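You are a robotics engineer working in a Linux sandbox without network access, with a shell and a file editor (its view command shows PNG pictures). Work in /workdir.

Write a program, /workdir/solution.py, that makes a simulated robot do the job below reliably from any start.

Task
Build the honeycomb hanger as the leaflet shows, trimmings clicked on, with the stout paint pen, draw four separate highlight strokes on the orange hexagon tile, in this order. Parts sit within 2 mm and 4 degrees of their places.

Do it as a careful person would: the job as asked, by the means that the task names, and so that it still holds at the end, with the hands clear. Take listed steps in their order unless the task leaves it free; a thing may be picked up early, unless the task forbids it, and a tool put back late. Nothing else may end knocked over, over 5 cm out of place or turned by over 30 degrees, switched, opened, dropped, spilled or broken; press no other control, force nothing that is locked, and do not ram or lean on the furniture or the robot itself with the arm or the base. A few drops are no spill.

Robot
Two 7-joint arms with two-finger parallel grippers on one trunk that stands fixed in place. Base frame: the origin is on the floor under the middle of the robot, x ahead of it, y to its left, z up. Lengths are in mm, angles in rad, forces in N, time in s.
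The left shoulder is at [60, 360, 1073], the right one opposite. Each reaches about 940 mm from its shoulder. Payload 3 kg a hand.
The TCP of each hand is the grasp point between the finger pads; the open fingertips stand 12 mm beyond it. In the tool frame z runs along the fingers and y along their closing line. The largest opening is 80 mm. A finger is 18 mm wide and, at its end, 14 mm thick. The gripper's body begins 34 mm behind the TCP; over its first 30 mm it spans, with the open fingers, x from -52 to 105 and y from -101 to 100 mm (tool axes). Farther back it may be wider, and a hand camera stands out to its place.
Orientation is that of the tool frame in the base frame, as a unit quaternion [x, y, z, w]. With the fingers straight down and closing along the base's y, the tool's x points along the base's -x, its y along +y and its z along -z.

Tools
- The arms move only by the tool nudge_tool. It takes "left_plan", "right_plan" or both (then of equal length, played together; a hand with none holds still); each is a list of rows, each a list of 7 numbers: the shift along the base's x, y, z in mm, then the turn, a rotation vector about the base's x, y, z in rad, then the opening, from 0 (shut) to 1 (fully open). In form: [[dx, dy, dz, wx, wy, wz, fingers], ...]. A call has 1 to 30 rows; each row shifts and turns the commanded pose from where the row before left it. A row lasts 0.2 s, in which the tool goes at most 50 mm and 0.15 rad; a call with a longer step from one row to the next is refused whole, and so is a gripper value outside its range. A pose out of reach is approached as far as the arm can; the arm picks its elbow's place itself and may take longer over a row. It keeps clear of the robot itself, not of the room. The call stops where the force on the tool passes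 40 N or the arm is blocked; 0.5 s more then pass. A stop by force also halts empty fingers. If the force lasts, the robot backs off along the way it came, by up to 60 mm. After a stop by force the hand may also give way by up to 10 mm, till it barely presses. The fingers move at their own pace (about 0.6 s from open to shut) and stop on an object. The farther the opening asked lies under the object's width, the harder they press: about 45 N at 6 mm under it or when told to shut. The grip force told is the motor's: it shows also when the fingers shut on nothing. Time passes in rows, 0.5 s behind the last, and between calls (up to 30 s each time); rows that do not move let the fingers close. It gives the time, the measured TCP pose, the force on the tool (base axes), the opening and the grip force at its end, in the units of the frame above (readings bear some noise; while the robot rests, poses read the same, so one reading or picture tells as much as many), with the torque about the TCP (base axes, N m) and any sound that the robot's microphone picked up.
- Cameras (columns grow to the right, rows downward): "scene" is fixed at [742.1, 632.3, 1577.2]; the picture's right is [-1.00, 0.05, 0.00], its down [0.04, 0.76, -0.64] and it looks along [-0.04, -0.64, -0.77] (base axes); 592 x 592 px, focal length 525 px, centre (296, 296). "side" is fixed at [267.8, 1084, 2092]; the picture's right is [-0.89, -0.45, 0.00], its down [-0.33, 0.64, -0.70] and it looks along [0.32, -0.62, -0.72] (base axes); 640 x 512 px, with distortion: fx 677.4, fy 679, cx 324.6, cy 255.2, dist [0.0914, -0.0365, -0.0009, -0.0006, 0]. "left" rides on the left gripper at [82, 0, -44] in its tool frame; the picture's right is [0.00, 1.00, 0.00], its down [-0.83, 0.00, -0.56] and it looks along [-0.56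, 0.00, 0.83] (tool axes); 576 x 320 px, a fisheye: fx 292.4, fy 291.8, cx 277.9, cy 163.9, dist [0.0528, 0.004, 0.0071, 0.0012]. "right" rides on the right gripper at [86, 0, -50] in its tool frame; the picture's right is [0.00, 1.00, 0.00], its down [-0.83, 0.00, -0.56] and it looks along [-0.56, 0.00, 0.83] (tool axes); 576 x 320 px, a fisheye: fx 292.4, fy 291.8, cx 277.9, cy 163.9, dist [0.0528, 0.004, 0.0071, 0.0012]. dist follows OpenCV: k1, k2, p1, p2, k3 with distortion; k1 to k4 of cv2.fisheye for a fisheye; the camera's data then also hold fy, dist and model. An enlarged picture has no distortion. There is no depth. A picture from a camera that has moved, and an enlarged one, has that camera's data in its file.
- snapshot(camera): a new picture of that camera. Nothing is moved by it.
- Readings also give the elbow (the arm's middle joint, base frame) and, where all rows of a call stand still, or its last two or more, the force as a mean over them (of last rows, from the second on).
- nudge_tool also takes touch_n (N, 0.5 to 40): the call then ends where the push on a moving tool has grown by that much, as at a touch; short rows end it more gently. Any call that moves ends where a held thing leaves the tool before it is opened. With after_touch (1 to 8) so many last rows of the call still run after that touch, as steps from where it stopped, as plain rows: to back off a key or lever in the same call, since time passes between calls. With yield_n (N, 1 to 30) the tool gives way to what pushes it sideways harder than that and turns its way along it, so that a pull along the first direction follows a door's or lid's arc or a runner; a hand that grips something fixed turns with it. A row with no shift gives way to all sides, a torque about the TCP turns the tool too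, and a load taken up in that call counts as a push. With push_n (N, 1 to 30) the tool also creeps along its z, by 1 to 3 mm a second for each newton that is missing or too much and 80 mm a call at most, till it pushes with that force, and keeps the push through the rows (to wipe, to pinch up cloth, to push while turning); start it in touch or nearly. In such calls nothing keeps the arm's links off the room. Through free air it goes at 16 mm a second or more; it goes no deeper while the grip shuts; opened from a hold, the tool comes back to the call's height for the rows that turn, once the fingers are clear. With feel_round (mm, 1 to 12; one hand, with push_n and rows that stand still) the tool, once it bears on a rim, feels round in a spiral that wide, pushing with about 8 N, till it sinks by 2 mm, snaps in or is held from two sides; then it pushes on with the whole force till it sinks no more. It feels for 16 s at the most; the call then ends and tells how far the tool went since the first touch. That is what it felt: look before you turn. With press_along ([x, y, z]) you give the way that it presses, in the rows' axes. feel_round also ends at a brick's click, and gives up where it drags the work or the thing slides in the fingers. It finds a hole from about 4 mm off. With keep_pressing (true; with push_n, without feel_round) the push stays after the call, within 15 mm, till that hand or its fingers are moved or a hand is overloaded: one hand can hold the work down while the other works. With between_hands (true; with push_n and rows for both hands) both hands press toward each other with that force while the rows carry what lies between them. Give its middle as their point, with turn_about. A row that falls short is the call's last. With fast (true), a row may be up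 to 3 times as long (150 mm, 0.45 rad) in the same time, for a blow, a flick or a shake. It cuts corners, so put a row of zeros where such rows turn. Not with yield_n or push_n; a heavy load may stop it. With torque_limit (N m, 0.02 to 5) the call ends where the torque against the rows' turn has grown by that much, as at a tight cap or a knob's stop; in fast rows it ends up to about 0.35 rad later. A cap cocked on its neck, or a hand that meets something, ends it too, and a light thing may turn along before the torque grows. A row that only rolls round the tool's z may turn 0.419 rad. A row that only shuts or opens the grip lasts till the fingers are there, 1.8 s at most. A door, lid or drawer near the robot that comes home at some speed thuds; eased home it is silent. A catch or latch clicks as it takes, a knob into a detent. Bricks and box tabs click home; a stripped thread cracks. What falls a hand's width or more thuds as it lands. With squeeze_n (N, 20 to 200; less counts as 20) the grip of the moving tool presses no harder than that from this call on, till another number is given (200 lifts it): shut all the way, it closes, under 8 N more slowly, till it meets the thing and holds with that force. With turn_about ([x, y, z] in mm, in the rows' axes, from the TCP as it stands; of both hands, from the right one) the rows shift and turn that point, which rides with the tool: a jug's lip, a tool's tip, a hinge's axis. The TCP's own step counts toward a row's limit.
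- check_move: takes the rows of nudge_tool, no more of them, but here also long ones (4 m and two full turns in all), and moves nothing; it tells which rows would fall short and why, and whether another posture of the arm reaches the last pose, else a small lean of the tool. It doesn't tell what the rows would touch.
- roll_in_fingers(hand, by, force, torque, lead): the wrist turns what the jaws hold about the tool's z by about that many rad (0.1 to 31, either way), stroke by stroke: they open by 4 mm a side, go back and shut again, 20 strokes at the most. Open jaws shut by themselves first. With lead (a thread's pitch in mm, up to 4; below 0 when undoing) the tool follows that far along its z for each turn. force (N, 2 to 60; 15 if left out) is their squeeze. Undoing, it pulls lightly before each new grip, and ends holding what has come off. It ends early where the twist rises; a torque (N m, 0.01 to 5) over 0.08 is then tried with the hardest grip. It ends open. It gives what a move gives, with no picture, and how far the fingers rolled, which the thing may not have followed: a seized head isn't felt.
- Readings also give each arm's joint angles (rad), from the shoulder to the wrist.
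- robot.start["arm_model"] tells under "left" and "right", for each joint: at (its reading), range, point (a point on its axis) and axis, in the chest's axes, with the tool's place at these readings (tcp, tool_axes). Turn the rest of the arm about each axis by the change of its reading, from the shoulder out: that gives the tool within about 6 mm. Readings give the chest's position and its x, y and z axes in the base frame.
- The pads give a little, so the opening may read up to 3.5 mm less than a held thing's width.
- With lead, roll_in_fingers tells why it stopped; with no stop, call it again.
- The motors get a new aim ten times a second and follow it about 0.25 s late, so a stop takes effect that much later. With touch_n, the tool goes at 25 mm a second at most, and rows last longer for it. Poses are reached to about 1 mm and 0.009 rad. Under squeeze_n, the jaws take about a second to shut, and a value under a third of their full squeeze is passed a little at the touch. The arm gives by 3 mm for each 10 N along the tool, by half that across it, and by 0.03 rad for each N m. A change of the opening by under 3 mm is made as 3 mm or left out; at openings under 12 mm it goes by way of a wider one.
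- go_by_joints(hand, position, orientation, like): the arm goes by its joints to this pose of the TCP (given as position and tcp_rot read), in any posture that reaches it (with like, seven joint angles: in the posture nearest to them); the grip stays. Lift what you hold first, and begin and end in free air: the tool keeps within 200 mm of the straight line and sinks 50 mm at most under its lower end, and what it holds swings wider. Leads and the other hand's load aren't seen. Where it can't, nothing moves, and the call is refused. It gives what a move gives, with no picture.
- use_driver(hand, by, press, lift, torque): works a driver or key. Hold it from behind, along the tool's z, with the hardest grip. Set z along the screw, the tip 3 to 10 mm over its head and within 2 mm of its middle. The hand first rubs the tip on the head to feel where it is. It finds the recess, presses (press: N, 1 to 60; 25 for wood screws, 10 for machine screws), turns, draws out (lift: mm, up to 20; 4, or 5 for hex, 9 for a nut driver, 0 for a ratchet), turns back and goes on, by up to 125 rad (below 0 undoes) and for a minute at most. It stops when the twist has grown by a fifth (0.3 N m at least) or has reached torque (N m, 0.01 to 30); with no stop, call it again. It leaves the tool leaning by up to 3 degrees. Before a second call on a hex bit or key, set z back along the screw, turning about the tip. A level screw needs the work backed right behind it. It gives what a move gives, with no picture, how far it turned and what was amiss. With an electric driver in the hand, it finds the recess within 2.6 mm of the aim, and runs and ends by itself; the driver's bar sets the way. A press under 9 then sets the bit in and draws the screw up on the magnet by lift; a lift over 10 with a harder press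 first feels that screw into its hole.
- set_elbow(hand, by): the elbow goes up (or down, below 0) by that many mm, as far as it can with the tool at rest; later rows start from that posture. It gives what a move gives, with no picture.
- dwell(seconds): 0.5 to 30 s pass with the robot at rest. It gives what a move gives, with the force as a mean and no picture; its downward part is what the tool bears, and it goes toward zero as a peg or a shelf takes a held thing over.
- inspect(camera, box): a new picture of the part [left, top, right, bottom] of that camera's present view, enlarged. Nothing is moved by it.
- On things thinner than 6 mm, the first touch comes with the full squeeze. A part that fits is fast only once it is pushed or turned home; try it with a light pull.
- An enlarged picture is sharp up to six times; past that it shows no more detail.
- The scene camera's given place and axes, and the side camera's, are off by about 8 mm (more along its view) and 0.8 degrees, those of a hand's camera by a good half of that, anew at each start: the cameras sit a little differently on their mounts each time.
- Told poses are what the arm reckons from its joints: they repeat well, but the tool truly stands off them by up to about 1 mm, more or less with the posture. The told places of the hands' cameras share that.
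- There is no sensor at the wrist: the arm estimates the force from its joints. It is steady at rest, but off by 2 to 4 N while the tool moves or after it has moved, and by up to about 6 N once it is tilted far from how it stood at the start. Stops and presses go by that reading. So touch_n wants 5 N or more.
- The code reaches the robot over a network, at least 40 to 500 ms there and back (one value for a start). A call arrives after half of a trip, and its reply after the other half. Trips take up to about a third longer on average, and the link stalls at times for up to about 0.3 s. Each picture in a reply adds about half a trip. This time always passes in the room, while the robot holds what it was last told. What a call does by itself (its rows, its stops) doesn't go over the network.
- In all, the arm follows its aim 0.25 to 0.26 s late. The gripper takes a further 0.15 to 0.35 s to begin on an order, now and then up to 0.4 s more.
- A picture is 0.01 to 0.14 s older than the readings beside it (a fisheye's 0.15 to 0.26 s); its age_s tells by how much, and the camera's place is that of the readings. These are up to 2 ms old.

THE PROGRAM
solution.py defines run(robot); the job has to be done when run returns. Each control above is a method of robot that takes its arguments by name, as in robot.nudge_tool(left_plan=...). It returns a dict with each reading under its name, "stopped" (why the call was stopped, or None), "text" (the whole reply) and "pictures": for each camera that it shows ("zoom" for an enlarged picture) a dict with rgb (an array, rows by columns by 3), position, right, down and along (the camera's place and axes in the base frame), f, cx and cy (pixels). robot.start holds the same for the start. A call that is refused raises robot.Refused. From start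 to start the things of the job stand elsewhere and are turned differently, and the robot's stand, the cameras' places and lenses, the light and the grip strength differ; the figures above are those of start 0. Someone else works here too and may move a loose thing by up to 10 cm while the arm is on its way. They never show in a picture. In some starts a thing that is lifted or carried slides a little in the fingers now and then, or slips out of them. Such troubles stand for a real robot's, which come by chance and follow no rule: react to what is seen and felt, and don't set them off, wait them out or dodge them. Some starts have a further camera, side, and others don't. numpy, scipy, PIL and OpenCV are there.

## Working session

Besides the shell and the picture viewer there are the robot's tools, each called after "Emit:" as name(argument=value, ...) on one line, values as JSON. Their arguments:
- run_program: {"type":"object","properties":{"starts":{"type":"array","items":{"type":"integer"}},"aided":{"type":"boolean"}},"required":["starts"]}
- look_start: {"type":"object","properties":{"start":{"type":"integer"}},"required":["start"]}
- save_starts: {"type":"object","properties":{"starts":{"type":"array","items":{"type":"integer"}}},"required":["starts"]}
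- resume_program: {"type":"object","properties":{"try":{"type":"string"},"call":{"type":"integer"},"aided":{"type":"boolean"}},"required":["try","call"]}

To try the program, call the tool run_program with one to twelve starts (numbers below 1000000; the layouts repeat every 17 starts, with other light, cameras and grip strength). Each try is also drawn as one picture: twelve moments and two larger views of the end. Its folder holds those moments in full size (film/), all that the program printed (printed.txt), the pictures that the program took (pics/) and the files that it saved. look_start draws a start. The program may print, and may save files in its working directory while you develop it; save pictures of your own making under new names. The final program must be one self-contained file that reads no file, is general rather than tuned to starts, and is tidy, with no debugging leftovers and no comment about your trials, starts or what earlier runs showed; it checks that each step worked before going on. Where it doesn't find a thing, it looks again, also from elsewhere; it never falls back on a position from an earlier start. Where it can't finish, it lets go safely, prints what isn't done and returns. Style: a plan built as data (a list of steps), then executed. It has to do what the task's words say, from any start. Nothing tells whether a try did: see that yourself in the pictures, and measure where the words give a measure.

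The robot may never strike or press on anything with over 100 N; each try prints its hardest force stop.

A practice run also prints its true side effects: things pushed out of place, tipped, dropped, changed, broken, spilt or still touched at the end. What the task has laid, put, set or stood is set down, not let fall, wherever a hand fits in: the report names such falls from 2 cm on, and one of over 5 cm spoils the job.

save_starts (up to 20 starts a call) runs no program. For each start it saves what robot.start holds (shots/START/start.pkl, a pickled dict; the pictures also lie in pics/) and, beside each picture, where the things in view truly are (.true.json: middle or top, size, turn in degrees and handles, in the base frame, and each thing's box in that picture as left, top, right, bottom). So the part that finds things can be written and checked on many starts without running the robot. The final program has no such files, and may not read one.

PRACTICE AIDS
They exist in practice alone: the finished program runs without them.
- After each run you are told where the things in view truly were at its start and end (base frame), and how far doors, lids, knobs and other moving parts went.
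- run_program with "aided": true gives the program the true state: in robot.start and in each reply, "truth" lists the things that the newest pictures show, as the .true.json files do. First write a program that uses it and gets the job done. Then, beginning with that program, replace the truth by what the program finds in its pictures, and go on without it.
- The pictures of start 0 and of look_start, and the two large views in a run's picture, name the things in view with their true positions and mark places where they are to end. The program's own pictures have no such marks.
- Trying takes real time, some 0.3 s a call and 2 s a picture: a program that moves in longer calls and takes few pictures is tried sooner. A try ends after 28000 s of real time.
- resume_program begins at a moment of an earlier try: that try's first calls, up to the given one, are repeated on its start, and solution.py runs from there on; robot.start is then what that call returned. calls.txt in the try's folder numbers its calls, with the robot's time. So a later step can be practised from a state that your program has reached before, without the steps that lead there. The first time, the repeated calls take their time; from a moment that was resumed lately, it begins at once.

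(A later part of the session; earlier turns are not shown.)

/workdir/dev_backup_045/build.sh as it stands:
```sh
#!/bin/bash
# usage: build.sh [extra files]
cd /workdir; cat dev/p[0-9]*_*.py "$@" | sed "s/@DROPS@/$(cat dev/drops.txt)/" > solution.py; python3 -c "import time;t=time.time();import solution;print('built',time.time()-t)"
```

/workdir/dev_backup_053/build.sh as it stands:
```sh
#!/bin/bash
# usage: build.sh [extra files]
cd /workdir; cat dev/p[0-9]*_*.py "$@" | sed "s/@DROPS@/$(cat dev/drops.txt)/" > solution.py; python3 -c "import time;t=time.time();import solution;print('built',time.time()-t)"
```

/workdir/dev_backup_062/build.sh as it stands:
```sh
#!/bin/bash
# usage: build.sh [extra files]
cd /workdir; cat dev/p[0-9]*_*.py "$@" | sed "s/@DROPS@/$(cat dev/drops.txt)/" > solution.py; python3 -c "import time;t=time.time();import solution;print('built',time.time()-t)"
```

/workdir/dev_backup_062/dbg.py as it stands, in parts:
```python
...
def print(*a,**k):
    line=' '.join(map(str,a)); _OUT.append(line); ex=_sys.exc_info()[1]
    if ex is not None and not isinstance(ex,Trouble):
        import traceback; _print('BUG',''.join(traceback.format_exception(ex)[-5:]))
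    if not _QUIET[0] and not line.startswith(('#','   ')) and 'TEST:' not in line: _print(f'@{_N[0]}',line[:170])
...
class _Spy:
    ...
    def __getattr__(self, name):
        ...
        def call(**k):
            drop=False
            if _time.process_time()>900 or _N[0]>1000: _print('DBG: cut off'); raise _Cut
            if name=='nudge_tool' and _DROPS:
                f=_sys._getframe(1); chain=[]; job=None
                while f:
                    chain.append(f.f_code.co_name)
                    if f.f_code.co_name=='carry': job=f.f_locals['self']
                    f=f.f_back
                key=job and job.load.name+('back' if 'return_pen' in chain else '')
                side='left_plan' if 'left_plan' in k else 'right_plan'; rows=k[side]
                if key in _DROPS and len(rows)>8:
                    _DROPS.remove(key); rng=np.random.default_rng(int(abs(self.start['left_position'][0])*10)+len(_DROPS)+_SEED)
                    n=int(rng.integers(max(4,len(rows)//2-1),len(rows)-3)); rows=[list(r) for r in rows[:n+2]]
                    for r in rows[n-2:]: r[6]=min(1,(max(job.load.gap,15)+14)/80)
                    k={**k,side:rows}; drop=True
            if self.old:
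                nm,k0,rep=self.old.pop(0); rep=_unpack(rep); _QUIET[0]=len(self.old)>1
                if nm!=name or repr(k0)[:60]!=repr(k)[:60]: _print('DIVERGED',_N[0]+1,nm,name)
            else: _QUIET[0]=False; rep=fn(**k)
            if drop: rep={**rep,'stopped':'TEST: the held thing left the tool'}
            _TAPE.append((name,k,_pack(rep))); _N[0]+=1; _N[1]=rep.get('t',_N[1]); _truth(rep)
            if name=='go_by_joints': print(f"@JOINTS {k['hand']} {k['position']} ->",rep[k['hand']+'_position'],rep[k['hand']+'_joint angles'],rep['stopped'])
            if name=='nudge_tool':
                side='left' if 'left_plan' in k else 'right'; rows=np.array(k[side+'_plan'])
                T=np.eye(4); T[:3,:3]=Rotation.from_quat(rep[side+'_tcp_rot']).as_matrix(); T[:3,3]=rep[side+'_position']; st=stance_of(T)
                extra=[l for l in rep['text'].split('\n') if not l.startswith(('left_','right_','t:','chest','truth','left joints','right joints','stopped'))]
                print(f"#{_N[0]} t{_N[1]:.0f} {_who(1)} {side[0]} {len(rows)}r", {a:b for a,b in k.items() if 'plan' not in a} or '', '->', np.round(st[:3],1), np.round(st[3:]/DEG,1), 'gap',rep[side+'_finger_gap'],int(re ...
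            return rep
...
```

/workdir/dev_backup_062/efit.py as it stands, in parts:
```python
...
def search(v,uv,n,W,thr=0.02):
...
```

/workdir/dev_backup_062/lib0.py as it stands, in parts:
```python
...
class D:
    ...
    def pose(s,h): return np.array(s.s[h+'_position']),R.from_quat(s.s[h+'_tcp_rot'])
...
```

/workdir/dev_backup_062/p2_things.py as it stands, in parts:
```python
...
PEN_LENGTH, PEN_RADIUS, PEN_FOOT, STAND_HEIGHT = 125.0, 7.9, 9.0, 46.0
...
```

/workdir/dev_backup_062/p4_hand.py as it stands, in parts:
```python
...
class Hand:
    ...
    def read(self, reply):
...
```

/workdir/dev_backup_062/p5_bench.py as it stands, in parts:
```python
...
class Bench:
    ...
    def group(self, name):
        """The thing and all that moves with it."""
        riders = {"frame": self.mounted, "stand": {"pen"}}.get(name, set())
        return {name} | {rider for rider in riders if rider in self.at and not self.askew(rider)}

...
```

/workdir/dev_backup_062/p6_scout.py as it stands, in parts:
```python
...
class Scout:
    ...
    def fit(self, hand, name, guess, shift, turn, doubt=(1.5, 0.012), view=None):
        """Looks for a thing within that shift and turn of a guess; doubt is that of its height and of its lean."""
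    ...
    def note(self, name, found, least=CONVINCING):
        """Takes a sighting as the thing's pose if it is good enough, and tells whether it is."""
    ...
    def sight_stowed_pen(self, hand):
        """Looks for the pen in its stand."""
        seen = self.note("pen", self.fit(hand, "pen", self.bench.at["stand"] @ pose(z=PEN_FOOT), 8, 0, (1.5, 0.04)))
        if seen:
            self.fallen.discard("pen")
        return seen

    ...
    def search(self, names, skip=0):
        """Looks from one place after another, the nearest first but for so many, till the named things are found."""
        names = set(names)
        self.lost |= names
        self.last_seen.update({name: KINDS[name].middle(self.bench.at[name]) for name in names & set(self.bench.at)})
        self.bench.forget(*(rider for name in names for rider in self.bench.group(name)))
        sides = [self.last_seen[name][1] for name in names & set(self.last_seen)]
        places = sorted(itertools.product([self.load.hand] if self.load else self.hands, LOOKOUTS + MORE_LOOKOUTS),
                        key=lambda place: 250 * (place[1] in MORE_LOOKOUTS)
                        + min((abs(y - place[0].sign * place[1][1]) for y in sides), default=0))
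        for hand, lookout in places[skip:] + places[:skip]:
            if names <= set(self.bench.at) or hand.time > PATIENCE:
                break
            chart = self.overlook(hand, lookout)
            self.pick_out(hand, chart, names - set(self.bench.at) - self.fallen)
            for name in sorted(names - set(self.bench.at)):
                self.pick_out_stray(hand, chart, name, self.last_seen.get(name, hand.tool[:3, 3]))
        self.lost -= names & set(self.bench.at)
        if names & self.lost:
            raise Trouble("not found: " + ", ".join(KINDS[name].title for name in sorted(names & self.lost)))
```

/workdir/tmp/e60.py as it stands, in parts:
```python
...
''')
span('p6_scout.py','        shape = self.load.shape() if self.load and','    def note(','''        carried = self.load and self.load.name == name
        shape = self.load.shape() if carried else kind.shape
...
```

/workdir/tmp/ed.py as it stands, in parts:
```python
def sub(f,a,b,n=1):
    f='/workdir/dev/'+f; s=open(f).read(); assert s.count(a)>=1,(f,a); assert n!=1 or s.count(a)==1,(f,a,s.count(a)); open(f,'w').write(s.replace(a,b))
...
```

```bash
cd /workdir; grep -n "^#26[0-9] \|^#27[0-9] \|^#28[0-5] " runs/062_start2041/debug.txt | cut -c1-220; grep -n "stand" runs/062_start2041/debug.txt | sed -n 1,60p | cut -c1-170
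```

```text
267:#260 t436 travel<take<fetch_pen r 12r  -> [ 812.9 -306.3  918.1] [52.5 -0.1] gap 29.0 0 F [-1.5  0.5 -1.5]  
268:#261 L94 sight<take<fetch_pen r pen q0.96 n0 [ 815.3 -308.1  749.9] yaw12.4 lean0.2 d2.8  0.1s
269:#262 t438 take<fetch_pen<draw r 1r  -> [ 816.1 -308.   884.2] [52.5 -0.1] gap 29.0 0 F [-0.4  0.4 -2. ]  
270:#263 t440 take<fetch_pen<draw r 9r {'touch_n': 10} -> [ 815.7 -307.3  853.4] [52.5 -0.1] gap 29.0 0 F [-0.3 -0.5  0.2]  
271:#264 L95 sight<take<fetch_pen r pen q0.96 n0 [ 815.7 -307.7  749.8] yaw12.4 lean0.2 d0.6  0.1s
272:#265 t443 grip<take<fetch_pen r 5r  -> [ 815.7 -307.3  853.6] [52.5 -0.1] gap 15.3 33 F [-0.4 -0.5  0.1]  
273:#266 L96 measure_load<take_up<_slide_up r pen q0.94 n0 [ 815.9 -307.9  749.6] yaw12.4 lean0.3 d0.4  0.1s
274:#267 t445 fetch_pen<draw<attempt r 7r  -> [ 815.5 -307.5  904.1] [52.5 -0.1] gap 15.3 34 F [-2.1 -0.3 -0.9]  
275:#268 L97 measure_load<check_pen<fetch_pen r pen q0.91 n0 [ 815.7 -308.1  800. ] yaw12.4 lean0.3 d0.1  0.1s
276:#269 t449 carry<fetch_pen<draw r 23r  -> [ 657.6 -120.2  901.6] [24.3 -0.1] gap 0.0 26 F [-0.9  0.5  1.5] the held thing left the tool; the commanded pose is now the  
278:#270 t450 settle_grip<gone<clear_hands r 3r  -> [ 657.7 -120.1  901.6] [24.4 -0.1] gap 0.0 26 F [-1.1  0.7  1.6]  heard: thud
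280:#271 t452 grip<clear_hands<attempt r 5r  -> [ 657.7 -120.2  901.6] [24.4 -0.1] gap 29.0 0 F [-1.2  0.6  1.7]  
281:#272 t453 clear_hands<attempt<run r 1r  -> [ 657.7 -120.2  915.6] [24.4 -0.1] gap 29.0 0 F [-1.7  1.2  0.8]  
282:#273 t455 travel<overlook<search r 8r  -> [ 619.6 -150.5 1090.8] [-0.  -0.2] gap 80.0 0 F [-1.5  0.2 -0.1]  
283:#275 L99 sight_stowed_pen<pick_out_stray<search r pen q0.08 n0 [ 808.5 -304.3  748.6] yaw12.4 lean1.7 d6.4  0.1s
284:#276 L100 FALLEN pick_out_stray<search<attempt r pen at [660.  70. 740.] False true None 6.4s
285:#277 L101 FALLEN pick_out_stray<search<attempt r pen at [705. -55. 740.] False true None 6.0s
286:#278 t472 park<travel<overlook r 10r  -> [ 450.6 -400.1 1049.9] [0.  0.1] gap 80.0 0 F [-0.1 -1.1 -2.2]  
287:#279 t474 travel<overlook<search l 10r  -> [ 619.6  150.6 1090. ] [0.2 0.1] gap 80.0 0 F [-0.7 -0.3  0.3]  
288:#281 L103 sight_stowed_pen<pick_out_stray<search l pen q0.12 n0 [ 807.2 -297.2  748.7] yaw12.4 lean0.9 d11.9  0.1s
289:#282 L104 FALLEN pick_out_stray<search<attempt l pen at [708.  78. 740.] False true None 4.9s
290:#283 L105 FALLEN pick_out_stray<search<attempt l pen at [709. -35. 740.] False true None 5.4s
291:#284 L106 FALLEN pick_out_stray<search<attempt l pen at [662.  93. 740.] False true None 5.4s
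292:#285 t494 park<travel<overlook l 10r  -> [ 448.6  400.6 1049.9] [0.2 0.1] gap 80.0 0 F [-0.5 -2.3  0.1]  
15:#20 L13 sight<sight_upright<pick_out r stand q0.88 n0 [ 814.3 -306.7  739.5] yaw12.4 lean0.2 d9.4  0.3s
533:#572 L312 sight<sight_upright<pick_out r stand q0.99 n0 [ 814.3 -307.5  738.5] yaw12.3 lean0.1 d6.5  0.2s
535:#574 L314 sight<sight_upright<pick_out_stray r stand q0.99 n0 [ 814.5 -307.5  738.2] yaw12.3 lean0.1 d19.9  0.2s
537:#576 L316 sight<sight_upright<pick_out_stray r stand q0.20 n0 [ 908.6 -270.4  740.3] yaw18.1 lean0.2 d26.0  0.3s
538:#577 L317 sight<sight_upright<pick_out_stray r stand q0.99 n0 [ 814.2 -307.5  738.8] yaw12.3 lean0.1 d36.9  0.2s
541:#581 L320 sight<sight_upright<pick_out r stand q1.00 n0 [ 814.  -307.1  739.4] yaw12.4 lean0.2 d10.1  0.3s
543:#583 L322 sight<sight_upright<pick_out_stray r stand q1.00 n0 [ 814.  -307.1  739.3] yaw12.4 lean0.2 d18.8  0.2s
545:#585 L324 sight<sight_upright<pick_out_stray r stand q0.09 n0 [ 912.8 -316.5  740.4] yaw12.3 lean0.0 d28.5  0.2s
546:#586 L325 sight<sight_upright<pick_out_stray r stand q0.12 n0 [ 820.8 -345.   739.9] yaw9.4 lean0.3 d37.9  0.2s
548:#589 L327 sight<sight_upright<pick_out r stand q0.98 n0 [ 814.7 -306.9  738.6] yaw12.5 lean0.3 d9.4  0.2s
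550:#591 L329 sight<sight_upright<pick_out_stray r stand q0.98 n0 [ 814.6 -306.8  738.7] yaw12.5 lean0.3 d20.6  0.2s
552:#593 L331 sight<sight_upright<pick_out_stray r stand q0.20 n0 [ 916.  -272.5  740.3] yaw-0.4 lean0.2 d39.4  0.2s
553:#594 L332 sight<sight_upright<pick_out_stray r stand q0.96 n0 [ 814.6 -306.8  738.7] yaw12.5 lean0.3 d36.3  0.2s
556:#598 L335 sight<sight_upright<pick_out r stand q0.99 n0 [ 814.2 -306.9  740. ] yaw12.4 lean0.1 d13.3  0.2s
558:#600 L337 sight<sight_upright<pick_out_stray r stand q0.99 n0 [ 814.1 -306.8  740.3] yaw12.4 lean0.1 d14.3  0.2s
560:#602 L339 sight<sight_upright<pick_out_stray r stand q0.13 n0 [ 903.1 -272.5  740.5] yaw-16.6 lean0.5 d37.8  0.3s
561:#603 L340 sight<sight_upright<pick_out_stray r stand q0.33 n0 [ 798.3 -310.4  740.3] yaw12.4 lean0.1 d26.6  0.3s
563:#606 L342 sight<sight_upright<pick_out r stand q0.99 n0 [ 815.3 -306.3  739.9] yaw12.3 lean0.2 d20.8  0.2s
565:#608 L344 sight<sight_upright<pick_out_stray r stand q0.99 n0 [ 815.3 -306.3  740. ] yaw12.3 lean0.2 d15.4  0.1s
567:#610 L346 sight<sight_upright<pick_out_stray r stand q0.22 n0 [ 903.6 -268.2  740.4] yaw9.9 lean0.3 d33.7  0.2s
568:#611 L347 sight<sight_upright<pick_out_stray r stand q0.37 n0 [ 792.4 -311.3  740.3] yaw12.8 lean0.2 d17.3  0.2s
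570:#614 L349 sight<sight_upright<pick_out r stand q0.99 n0 [ 814.8 -308.1  739.2] yaw12.4 lean0.2 d21.4  0.2s
572:#616 L351 sight<sight_upright<pick_out_stray r stand q0.99 n0 [ 814.8 -308.1  739.2] yaw12.4 lean0.2 d18.4  0.2s
574:#618 L353 sight<sight_upright<pick_out_stray r stand q0.37 n0 [ 808.4 -309.5  739.5] yaw12.2 lean0.5 d32.6  0.2s
575:#619 L354 sight<sight_upright<pick_out_stray r stand q0.20 n0 [ 902.8 -277.3  740.5] yaw28.0 lean0.1 d24.4  0.3s
580:#626 L357 sight<sight_upright<pick_out r stand q0.98 n0 [ 814.7 -306.   738.3] yaw12.4 lean0.1 d10.5  0.3s
582:#628 L359 sight<sight_upright<pick_out_stray r stand q0.98 n0 [ 814.6 -305.6  738.8] yaw12.4 lean0.1 d21.5  0.2s
584:#630 L361 sight<sight_upright<pick_out_stray r stand q0.13 n0 [ 837.7 -360.1  740.4] yaw12.5 lean0.0 d18.0  0.2s
585:#631 L362 sight<sight_upright<pick_out_stray r stand q0.98 n0 [ 814.7 -306.1  738.2] yaw12.4 lean0.0 d35.4  0.3s
591:#640 L367 sight<sight_upright<pick_out l stand q0.99 n0 [ 814.5 -309.4  741.1] yaw12.0 lean0.3 d20.3  0.3s
593:#642 L369 sight<sight_upright<pick_out_stray l stand q0.99 n0 [ 814.4 -309.2  741.3] yaw12.0 lean0.3 d26.4  0.2s
595:#644 L371 sight<sight_upright<pick_out_stray l stand q0.18 n0 [ 837.8 -363.4  740.7] yaw12.2 lean0.4 d24.8  0.3s
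596:#645 L372 sight<sight_upright<pick_out_stray l stand q1.00 n0 [ 814.4 -309.2  741.4] yaw12.0 lean0.3 d29.8  0.2s
603:draw stroke 1: not found: pen stand
606:#660 L380 sight<sight_upright<pick_out r stand q1.00 n0 [ 814.1 -306.3  740.1] yaw12.4 lean0.1 d13.8  0.4s
608:#662 L382 sight<sight_upright<pick_out_stray r stand q1.00 n0 [ 814.2 -306.5  739.7] yaw12.3 lean0.1 d14.6  0.4s
610:#664 L384 sight<sight_upright<pick_out_stray r stand q0.34 n0 [ 798.5 -309.9  739.8] yaw12.3 lean0.1 d26.1  0.3s
611:#665 L385 sight<sight_upright<pick_out_stray r stand q0.12 n0 [ 894.2 -272.3  740.2] yaw13.3 lean0.5 d33.9  0.3s
613:#668 L387 sight<sight_upright<pick_out r stand q0.99 n0 [ 814.9 -305.9  739.9] yaw12.3 lean0.2 d19.6  0.2s
615:#670 L389 sight<sight_upright<pick_out_stray r stand q0.99 n0 [ 814.9 -305.9  739.9] yaw12.3 lean0.2 d14.2  0.2s
617:#672 L391 sight<sight_upright<pick_out_stray r stand q0.22 n0 [ 903.1 -267.9  740.4] yaw10.0 lean0.2 d34.5  0.2s
618:#673 L392 sight<sight_upright<pick_out_stray r stand q0.37 n0 [ 792.3 -311.1  740.5] yaw12.8 lean0.2 d18.8  0.1s
620:#676 L394 sight<sight_upright<pick_out r stand q0.99 n0 [ 814.9 -308.2  739. ] yaw12.3 lean0.1 d19.9  0.2s
622:#678 L396 sight<sight_upright<pick_out_stray r stand q0.99 n0 [ 814.9 -308.2  739. ] yaw12.3 lean0.1 d19.9  0.2s
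624:#680 L398 sight<sight_upright<pick_out_stray r stand q0.37 n0 [ 808.  -309.7  738.9] yaw12.3 lean0.0 d31.3  0.1s
625:#681 L399 sight<sight_upright<pick_out_stray r stand q0.19 n0 [ 901.8 -278.5  740.4] yaw27.9 lean0.1 d22.2  0.3s
630:#688 L402 sight<sight_upright<pick_out r stand q0.98 n0 [ 815.4 -305.8  739.5] yaw12.3 lean0.1 d11.7  0.2s
632:#690 L404 sight<sight_upright<pick_out_stray r stand q0.98 n0 [ 815.3 -305.8  739.5] yaw12.3 lean0.1 d21.3  0.2s
634:#692 L406 sight<sight_upright<pick_out_stray r stand q0.11 n0 [ 835.1 -361.8  740.4] yaw12.7 lean0.1 d18.3  0.2s
635:#693 L407 sight<sight_upright<pick_out_stray r stand q0.98 n0 [ 815.3 -305.7  739.7] yaw12.3 lean0.1 d34.9  0.2s
641:#702 L412 sight<sight_upright<pick_out l stand q0.99 n0 [ 814.9 -309.8  741.3] yaw12.0 lean0.4 d20.2  0.2s
643:#704 L414 sight<sight_upright<pick_out_stray l stand q0.99 n0 [ 814.9 -309.6  741.5] yaw12.0 lean0.4 d26.4  0.2s
645:#706 L416 sight<sight_upright<pick_out_stray l stand q0.18 n0 [ 838.4 -364.   740.9] yaw12.3 lean0.6 d24.5  0.2s
646:#707 L417 sight<sight_upright<pick_out_stray l stand q0.99 n0 [ 814.8 -309.1  742.1] yaw12.0 lean0.4 d29.5  0.2s
657:#724 L425 sight<sight_upright<pick_out r stand q0.99 n0 [ 814.5 -307.3  739.1] yaw12.3 lean0.1 d5.6  0.3s
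659:#726 L427 sight<sight_upright<pick_out_stray r stand q0.99 n0 [ 814.7 -307.3  738.7] yaw12.3 lean0.1 d19.1  0.2s
661:#728 L429 sight<sight_upright<pick_out_stray r stand q0.19 n0 [ 909.8 -269.7  740.4] yaw18.0 lean0.2 d28.0  0.3s
662:#729 L430 sight<sight_upright<pick_out_stray r stand q0.99 n0 [ 814.6 -307.3  738.7] yaw12.3 lean0.1 d37.2  0.2s
665:#733 L433 sight<sight_upright<pick_out r stand q1.00 n0 [ 813.7 -307.   739.3] yaw12.3 lean0.2 d11.8  0.3s
667:#735 L435 sight<sight_upright<pick_out_stray r stand q1.00 n0 [ 814.  -307.4  738.8] yaw12.3 lean0.2 d19.3  0.2s
```

View /workdir/runs/062_start2041/film.png

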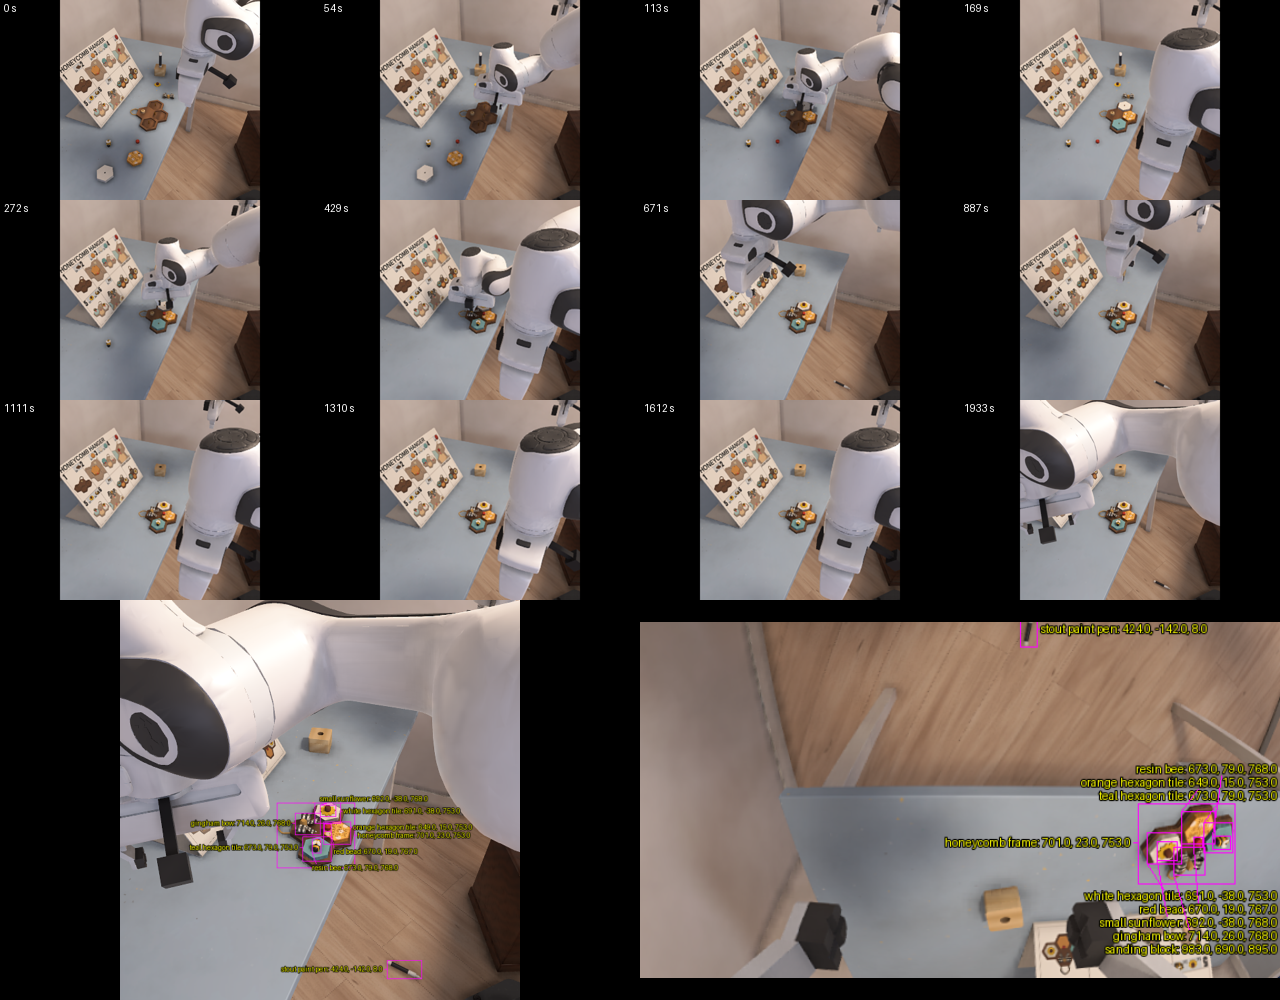

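```bash
cd /workdir && cat > tmp/penfalls.py <<'E'
import glob,re,numpy as np
for f in sorted(glob.glob('runs/0[3-9]*/debug.txt')):
    L=open(f).read().split('\n')
    for i,l in enumerate(L):
        if l.startswith('the pen fell'):
            h=[x for x in L[max(0,i-6):i] if '->' in x and x.startswith('#')]
            st=[x for x in h if 'left the tool' in x or 'TEST' in x] or h
            m=re.search(r'-> \[([^\]]*)\] \[([^\]]*)\]',st[0]); p=np.array(m.group(1).split(),float); who=st[0].split()[2]
            g=[x for x in L[i:] if 'FALLEN' in x and ' pen ' in x and ' mid [' in x]
            if g:
                q=np.array(re.search(r'mid \[([^\]]*)\]',g[0]).group(1).split(),float)
                print(f[5:18],'T' if 'TEST' in st[0] or 'grip' in who else 'R',who[:22].ljust(22),p,m.group(2),'->',q,'d',np.round(q[:2]-p[:2]),round(np.hypot(*(q[:2]-p[:2]))),re.search(r'yaw\S+ lean\S+',g[0]).group(0))
            else: print(f[5:18],who,p,'never found')
E
python3 tmp/penfalls.py; awk '/^#48[0-9] |^#49[0-9] |^#5[0-6][0-9] |^[a-z]/' runs/062_start2041/debug.txt | grep -v "False true\|travel<over\|park<\|sight_stowed_pen.* q0\.[0-4]" | sed -n 1,50p | cut -c1-200
```

```text
035_start58/d R carry<return_pen<attem [ 828.3 -224.1  906. ] 22.8 14.6 -> [ 642.1 -144.1  748.8] d [-186.   80.] 203 yaw-27 lean91
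035_start59/d R fetch_pen<draw<attempt [ 771.2 -359.2  904.8] 47.9  0.2 -> [ 809.6 -392.9  758.3] d [ 38. -34.] 51 yaw48 lean100
038_start2/de T carry<fetch_pen<draw   [651.5 -62.4 894.2] 15.3  0.3 -> [633.5 -58.5 749.1] d [-18.   4.] 18 yaw-135 lean89
042_start3/de R wrapped<draw<attempt   [621.5 -22.  889.6] -5.5 -0.5 -> [ 865.9 -322.7  749. ] d [ 244. -301.] 387 yaw111 lean89
042_start3/de R carry<fetch_pen<draw   [ 650.9 -211.   901.6] 12.5 -0.  -> [ 659.6 -178.3  749.8] d [ 9. 33.] 34 yaw177 lean88
042_start3/de R carry<return_pen<draw  [ 636.4 -223.3  811.6]  71.4 -22.9 -> [ 628.2 -223.8  748.9] d [-8. -0.] 8 yaw170 lean89
042_start6/de R wrapped<draw<attempt   [656.2  16.9 889.9] 7.5 0.3 -> [610.   44.8 748.8] d [-46.  28.] 54 yaw-122 lean90
044_start1008 fetch_pen<draw<attempt [ 864.4 -355.4  907. ] never found
051_start3002 T carry<fetch_pen<draw   [781.4 -88.1 901.3] 34.  -0.4 -> [792.6 -61.6 749.2] d [11. 26.] 29 yaw174 lean89
051_start3003 T carry<fetch_pen<draw   [ 727.4 -180.3  903.1] 56.8 15.1 -> [ 590.3 -285.8  748.1] d [-137. -106.] 173 yaw-138 lean90
051_start3003 R carry<return_pen<draw  [ 603.5 -274.6  808. ] 115.5 -32.2 -> [ 596.6 -284.1  747.9] d [ -7. -10.] 12 yaw-145 lean90
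051_start3003 R carry<return_pen<draw  [ 626.5 -277.7  814.8] 102.5 -27.3 -> [ 615.1 -294.7  748.4] d [-11. -17.] 20 yaw-158 lean91
051_start3003 R carry<return_pen<draw  [ 710.4 -311.8  845.2] 63.2 -4.4 -> [ 688.6 -335.   748. ] d [-22. -23.] 32 yaw162 lean90
051_start3004 T carry<fetch_pen<draw   [ 758.3 -185.8  902.1] 84.3 -0.3 -> [ 747.2 -165.7  751.2] d [-11.  20.] 23 yaw-153 lean92
051_start3005 T carry<fetch_pen<draw   [749.4 -29.9 903. ] 87.7 -0.5 -> [839.9 -20.3 749.7] d [90. 10.] 91 yaw178 lean89
052_start3003 T carry<fetch_pen<draw   [ 729.5 -180.4  903.5] 56.6 14.9 -> [ 728.  -174.2  749.1] d [-2.  6.] 6 yaw-142 lean91
052_start3005 T carry<fetch_pen<draw   [750.7 -29.8 901.8] 88.2  0.1 -> [908.8 -63.3 750.3] d [158. -34.] 162 yaw175 lean88
052_start3008 T carry<fetch_pen<draw   [ 712.  -105.3  901.1] 79.3  0.3 -> [776.5 -75.  748.7] d [64. 30.] 71 yaw-174 lean89
061_start2031 R carry<fetch_pen<draw   [ 690.4 -253.9  903. ] 34.1  0.1 -> [ 665.3 -208.9  748.2] d [-25.  45.] 52 yaw-147 lean90
061_start2034 R carry<fetch_pen<draw   [ 812.3 -242.2  906. ] 22.  14.9 -> [ 782.  -310.7  748.1] d [-30. -68.] 75 yaw-50 lean90
062_start2041 R carry<fetch_pen<draw   [ 657.6 -120.2  901.6] 24.3 -0.1 -> [659.6  45.9 788.1] d [  2. 166.] 166 yaw153 lean133
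062_start2045 R carry<return_pen<attem [ 830.7 -325.2  914.7] 17.2 14.8 -> [ 862.7 -281.6  748.1] d [32. 44.] 54 yaw105 lean90
lay the teal tile into the frame: the teal tile slipped out of the fingers
the teal tile fell
draw stroke 1: the right hand lost its hold
the pen fell
draw stroke 1: not found: pen
draw stroke 1: not found: pen
#490 L257 sight_stowed_pen<pick_out_stray<search l pen q0.58 n0 [ 811.8 -292.7  749.4] yaw12.4 lean4.8 d14.2  0.1s
#543 L296 FALLEN pick_out_stray<search<attempt r pen at [689.  71. 740.] mid [661.9  49.  786.9] yaw150 lean131 true None 4.3s
#545 t1350 travel<take<shift l 14r  -> [648.6  28.1 880.6] [ 60.7 -44.1] gap 28.8 0 F [-0.7 -1.  -0.4]  
#546 L297 sight<take<shift l pen q0.11 n0 [625.6  24.7 813.2] yaw145.8 lean134.0 d25.8  0.2s
#564 L309 sight_stowed_pen<pick_out_stray<search l pen q0.61 n0 [ 812.5 -293.4  749. ] yaw12.4 lean4.6 d13.4  0.1s
#568 t1408 travel<take<pick_up_pen r 12r  -> [ 807.5 -299.   916.8] [52.6 -0.1] gap 29.0 0 F [-2.1  1.2  2. ]  
#569 L310 sight<take<pick_up_pen r pen q0.09 n0 [ 801. -301.  749.] yaw12.4 lean4.4 d13.8  0.1s
draw stroke 1: not found: pen stand
draw stroke 1: not found: pen stand
draw stroke 1: not found: pen stand
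draw stroke 1: not found: pen stand
```

```bash
cd /workdir && grep -h "sight_stowed_pen" runs/0[3-9]*/debug.txt | python3 -c "
import sys,re,collections
rows=[(float(re.search(r' q([\d.]+)',l).group(1)),float(re.search(r' d([\d.]+)',l).group(1)),float(re.search(r'lean([\d.]+)',l).group(1)),l.split()[2].split('<')[1]) for l in sys.stdin]
good=[r for r in rows if r[0]>=0.5]
print(len(rows),len(good))
print(sorted(good)[:25])
print(sorted(good,key=lambda r:-r[1])[:12])
"
```

```text
297 120
[(0.54, 14.2, 4.7, 'pick_out_stray'), (0.58, 14.2, 4.8, 'pick_out_stray'), (0.61, 13.4, 4.6, 'pick_out_stray'), (0.84, 1.8, 0.4, 'sight_upright'), (0.84, 2.0, 0.3, 'sight_upright'), (0.84, 2.6, 0.3, 'sight_upright'), (0.85, 0.7, 0.6, 'sight_upright'), (0.85, 1.7, 0.3, 'sight_upright'), (0.85, 1.8, 0.2, 'sight_upright'), (0.85, 2.6, 0.3, 'sight_upright'), (0.85, 3.3, 0.4, 'sight_upright'), (0.87, 0.4, 0.4, 'sight_upright'), (0.87, 2.2, 0.1, 'pick_out_stray'), (0.87, 2.6, 0.1, 'sight_upright'), (0.88, 1.9, 0.5, 'sight_upright'), (0.88, 2.4, 0.1, 'sight_upright'), (0.88, 2.4, 0.3, 'sight_upright'), (0.89, 1.2, 0.4, 'sight_upright'), (0.89, 2.0, 0.1, 'sight_upright'), (0.89, 2.7, 0.1, 'sight_upright'), (0.89, 3.2, 0.3, 'sight_upright'), (0.89, 3.3, 0.5, 'sight_upright'), (0.89, 3.3, 0.8, 'sight_upright'), (0.9, 2.6, 0.5, 'sight_upright'), (0.9, 2.8, 0.4, 'sight_upright')]
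[(0.54, 14.2, 4.7, 'pick_out_stray'), (0.58, 14.2, 4.8, 'pick_out_stray'), (0.61, 13.4, 4.6, 'pick_out_stray'), (0.95, 4.2, 0.8, 'sight_upright'), (0.96, 4.0, 0.3, 'sight_upright'), (0.91, 3.4, 0.4, 'sight_upright'), (0.92, 3.3, 0.3, 'sight_upright'), (0.97, 3.3, 0.6, 'sight_upright'), (0.9, 3.3, 0.3, 'sight_upright'), (0.89, 3.3, 0.5, 'sight_upright'), (0.89, 3.3, 0.8, 'sight_upright'), (0.85, 3.3, 0.4, 'sight_upright')]
```

```bash
cd /workdir && python3 - <<'E'
import sys; sys.path.insert(0,'tmp')
from ed import *
sub('p6_scout.py','''        seen = self.note("pen", self.fit(hand, "pen", self.bench.at["stand"] @ pose(z=PEN_FOOT), 8, 0, (1.5, 0.04)))
''','''        found = self.fit(hand, "pen", self.bench.at["stand"] @ pose(z=PEN_FOOT), 8, 0, (1.5, 0.04))
        seen = self.note("pen", found, 0.72)
''')
sub('p6_scout.py','''        self.lost -= names & set(self.bench.at)
''','''        self.lost -= names & set(self.bench.at)
        if "stand" in names & self.lost and not self.load:      # the pen may have left it
            self.fallen.add("pen")
            self.lost.add("pen")
''')
E
python3 tmp/ends.py 062; grep -n "FALLEN" runs/0[3-9]*/debug.txt | grep " mid \[" | wc -l; grep -n "slipped out" -B12 runs/062_start2041/debug.txt | cut -c1-200 | head -30
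```

```text
256
86-   approach miss [-0.43  0.39 -0.27] [0.31 0.11] held [-1.5  -0.02 20.12]
87-#89 t149 lower<thread<wrapped r 26r {'touch_n': 8} -> [669.2  77.8 768.2] [38.3  0.5] gap 54.2 34 F [-2.1 -0.3 -0.1] TOUCH 
88-#90 t151 thread<wrapped<place r 7r  -> [669.1  77.7 796.6] [37.8  0.5] gap 54.2 34 F [-0.4 -0.2  0.4]  
89-#91 L38 measure_load<line_up<thread r teal q0.96 n0 [669.9  78.2 774.1] yaw-22.2 lean0.4 d2.6  0.1s
90-#92 L39 sight<sight_frame<line_up r frame q0.94 n0 [678.5  19.5 740. ] yaw-81.2 lean0.1 d0.9  0.1s
91-#93 t153 approach<_approach<thread r 2r  -> [668.3  76.4 797.4] [38.8  0.9] gap 54.2 33 F [-0.5  0.5 -0.4]  
92-#94 t154 approach<_approach<thread r 4r  -> [668.9  78.  794.3] [38.8  0.9] gap 54.2 33 F [-0.2  0.8 -0.2]  
93-#95 t156 approach<_approach<thread r 4r  -> [668.9  76.5 791.1] [38.8  0.9] gap 54.2 34 F [-0.4  1.9  0.6]  
94-   approach miss [ 0.34 -0.59  0.05] [-0.04  0.02] held [-0.74 -0.05 22.55]
95-#96 t158 lower<thread<wrapped r 26r {'touch_n': 8} -> [669.2  76.8 781.9] [39.3  1.2] gap 44.3 0 F [-1.6  0.3  1.2] the held thing left the tool; the commanded pose is now the  
96-#97 t159 settle_grip<gone<check_load r 3r  -> [669.2  76.8 781.8] [39.3  1.1] gap 0.0 26 F [-1.7  0.   1.2]  
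97-#98 t160 settle_grip<gone<check_load r 3r  -> [669.2  76.8 781.8] [39.3  1.1] gap 0.0 26 F [-1.7  0.   1.3]  
98:lay the teal tile into the frame: the teal tile slipped out of the fingers
```

View /workdir/tmp/a.png

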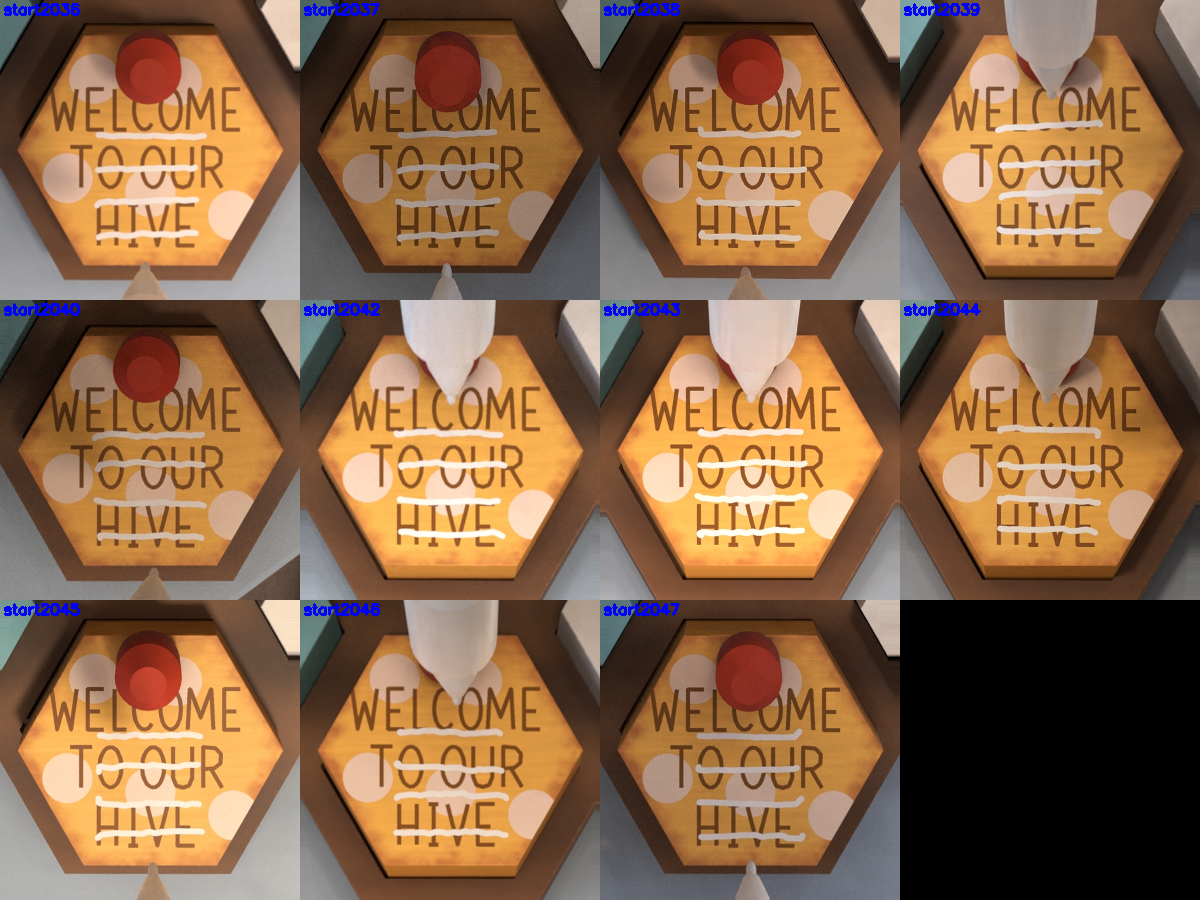

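```bash
cd /workdir && sed -i 's/_time.process_time()>900 or _N\[0\]>1000/_time.process_time()>2000 or _N[0]>1500/' dev/dbg.py && echo "062_start2041 270" > dev/resume.txt && dev/build.sh dev/dbg.py && sed -n 268,273p runs/062_start2041/calls.txt | cut -c1-150
```

```text
built 0.5303246974945068
268 445.2 s inspect
269 448.9 s nudge_tool
270 450.1 s nudge_tool
271 452.2 s nudge_tool
272 453.0 s nudge_tool
273 455.3 s nudge_tool
```

Emit:
resume_program(try="062_start2041", call=270)

```text
start 2041: the program ran to its end; ended at 1900 s after 433 calls; force stops 0; side effects: paint pen on the floor; picture: runs/063_start2041/film.png
truly, at the start (base frame, mm): honeycomb frame middle [743.0, 27.0, 753.0], turned -82.0 degrees; teal hexagon tile middle [648.0, -302.0, 747.0], turned 93.0 degrees; orange hexagon tile middle [692.0, 266.0, 747.0], turned 164.0 degrees; white hexagon tile middle [761.0, 362.0, 747.0], turned 64.0 degrees; red bead middle [718.0, 190.0, 747.0], turned -65.0 degrees; small sunflower middle [790.0, -200.0, 747.0], turned 29.0 degrees; gingham bow middle [702.0, -134.0, 748.0], turned 16.0 degrees; resin bee middle [823.0, 241.0, 747.0], turned 120.0 degrees; stout paint pen middle [816.0, -307.0, 811.0], turned -78.0 degrees; pen stand middle [816.0, -308.0, 763.0], turned -78.0 degrees
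truly, at the end (base frame, mm): honeycomb frame middle [701.0, 23.0, 753.0], turned -81.0 degrees; teal hexagon tile middle [673.0, 79.0, 753.0], turned 99.0 degrees; orange hexagon tile middle [649.0, 15.0, 753.0], turned -81.0 degrees; white hexagon tile middle [691.0, -38.0, 753.0], turned 40.0 degrees; red bead middle [670.0, 19.0, 767.0], turned -67.0 degrees; small sunflower middle [692.0, -38.0, 768.0], turned -8.0 degrees; gingham bow middle [714.0, 26.0, 768.0], turned -81.0 degrees; resin bee middle [673.0, 79.0, 768.0], turned -81.0 degrees; stout paint pen middle [424.0, -142.0, 8.0], turned 83.0 degrees
@269 draw stroke 1: the right hand lost its hold
@270 the pen fell
@358 draw stroke 1: not found: pen
@442 draw stroke 1: not found: pen
@523 @JOINTS left [620.0, 300.0, 1090.3529574307454] -> [620.1, 300.3, 1090.2] [-0.016, 0.033, 0.124, 1.977, -0.007, 1.133, 0.112] None
@529 draw stroke 1: not found: pen
@616 draw stroke 1: not found: pen
@702 draw stroke 1: not found: pen
@703 not done: draw stroke 1; draw stroke 2; draw stroke 3; draw stroke 4; put the pen back; put the pen stand back
```

```bash
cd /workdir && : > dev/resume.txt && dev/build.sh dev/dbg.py
```

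```text
built 0.795198917388916
```

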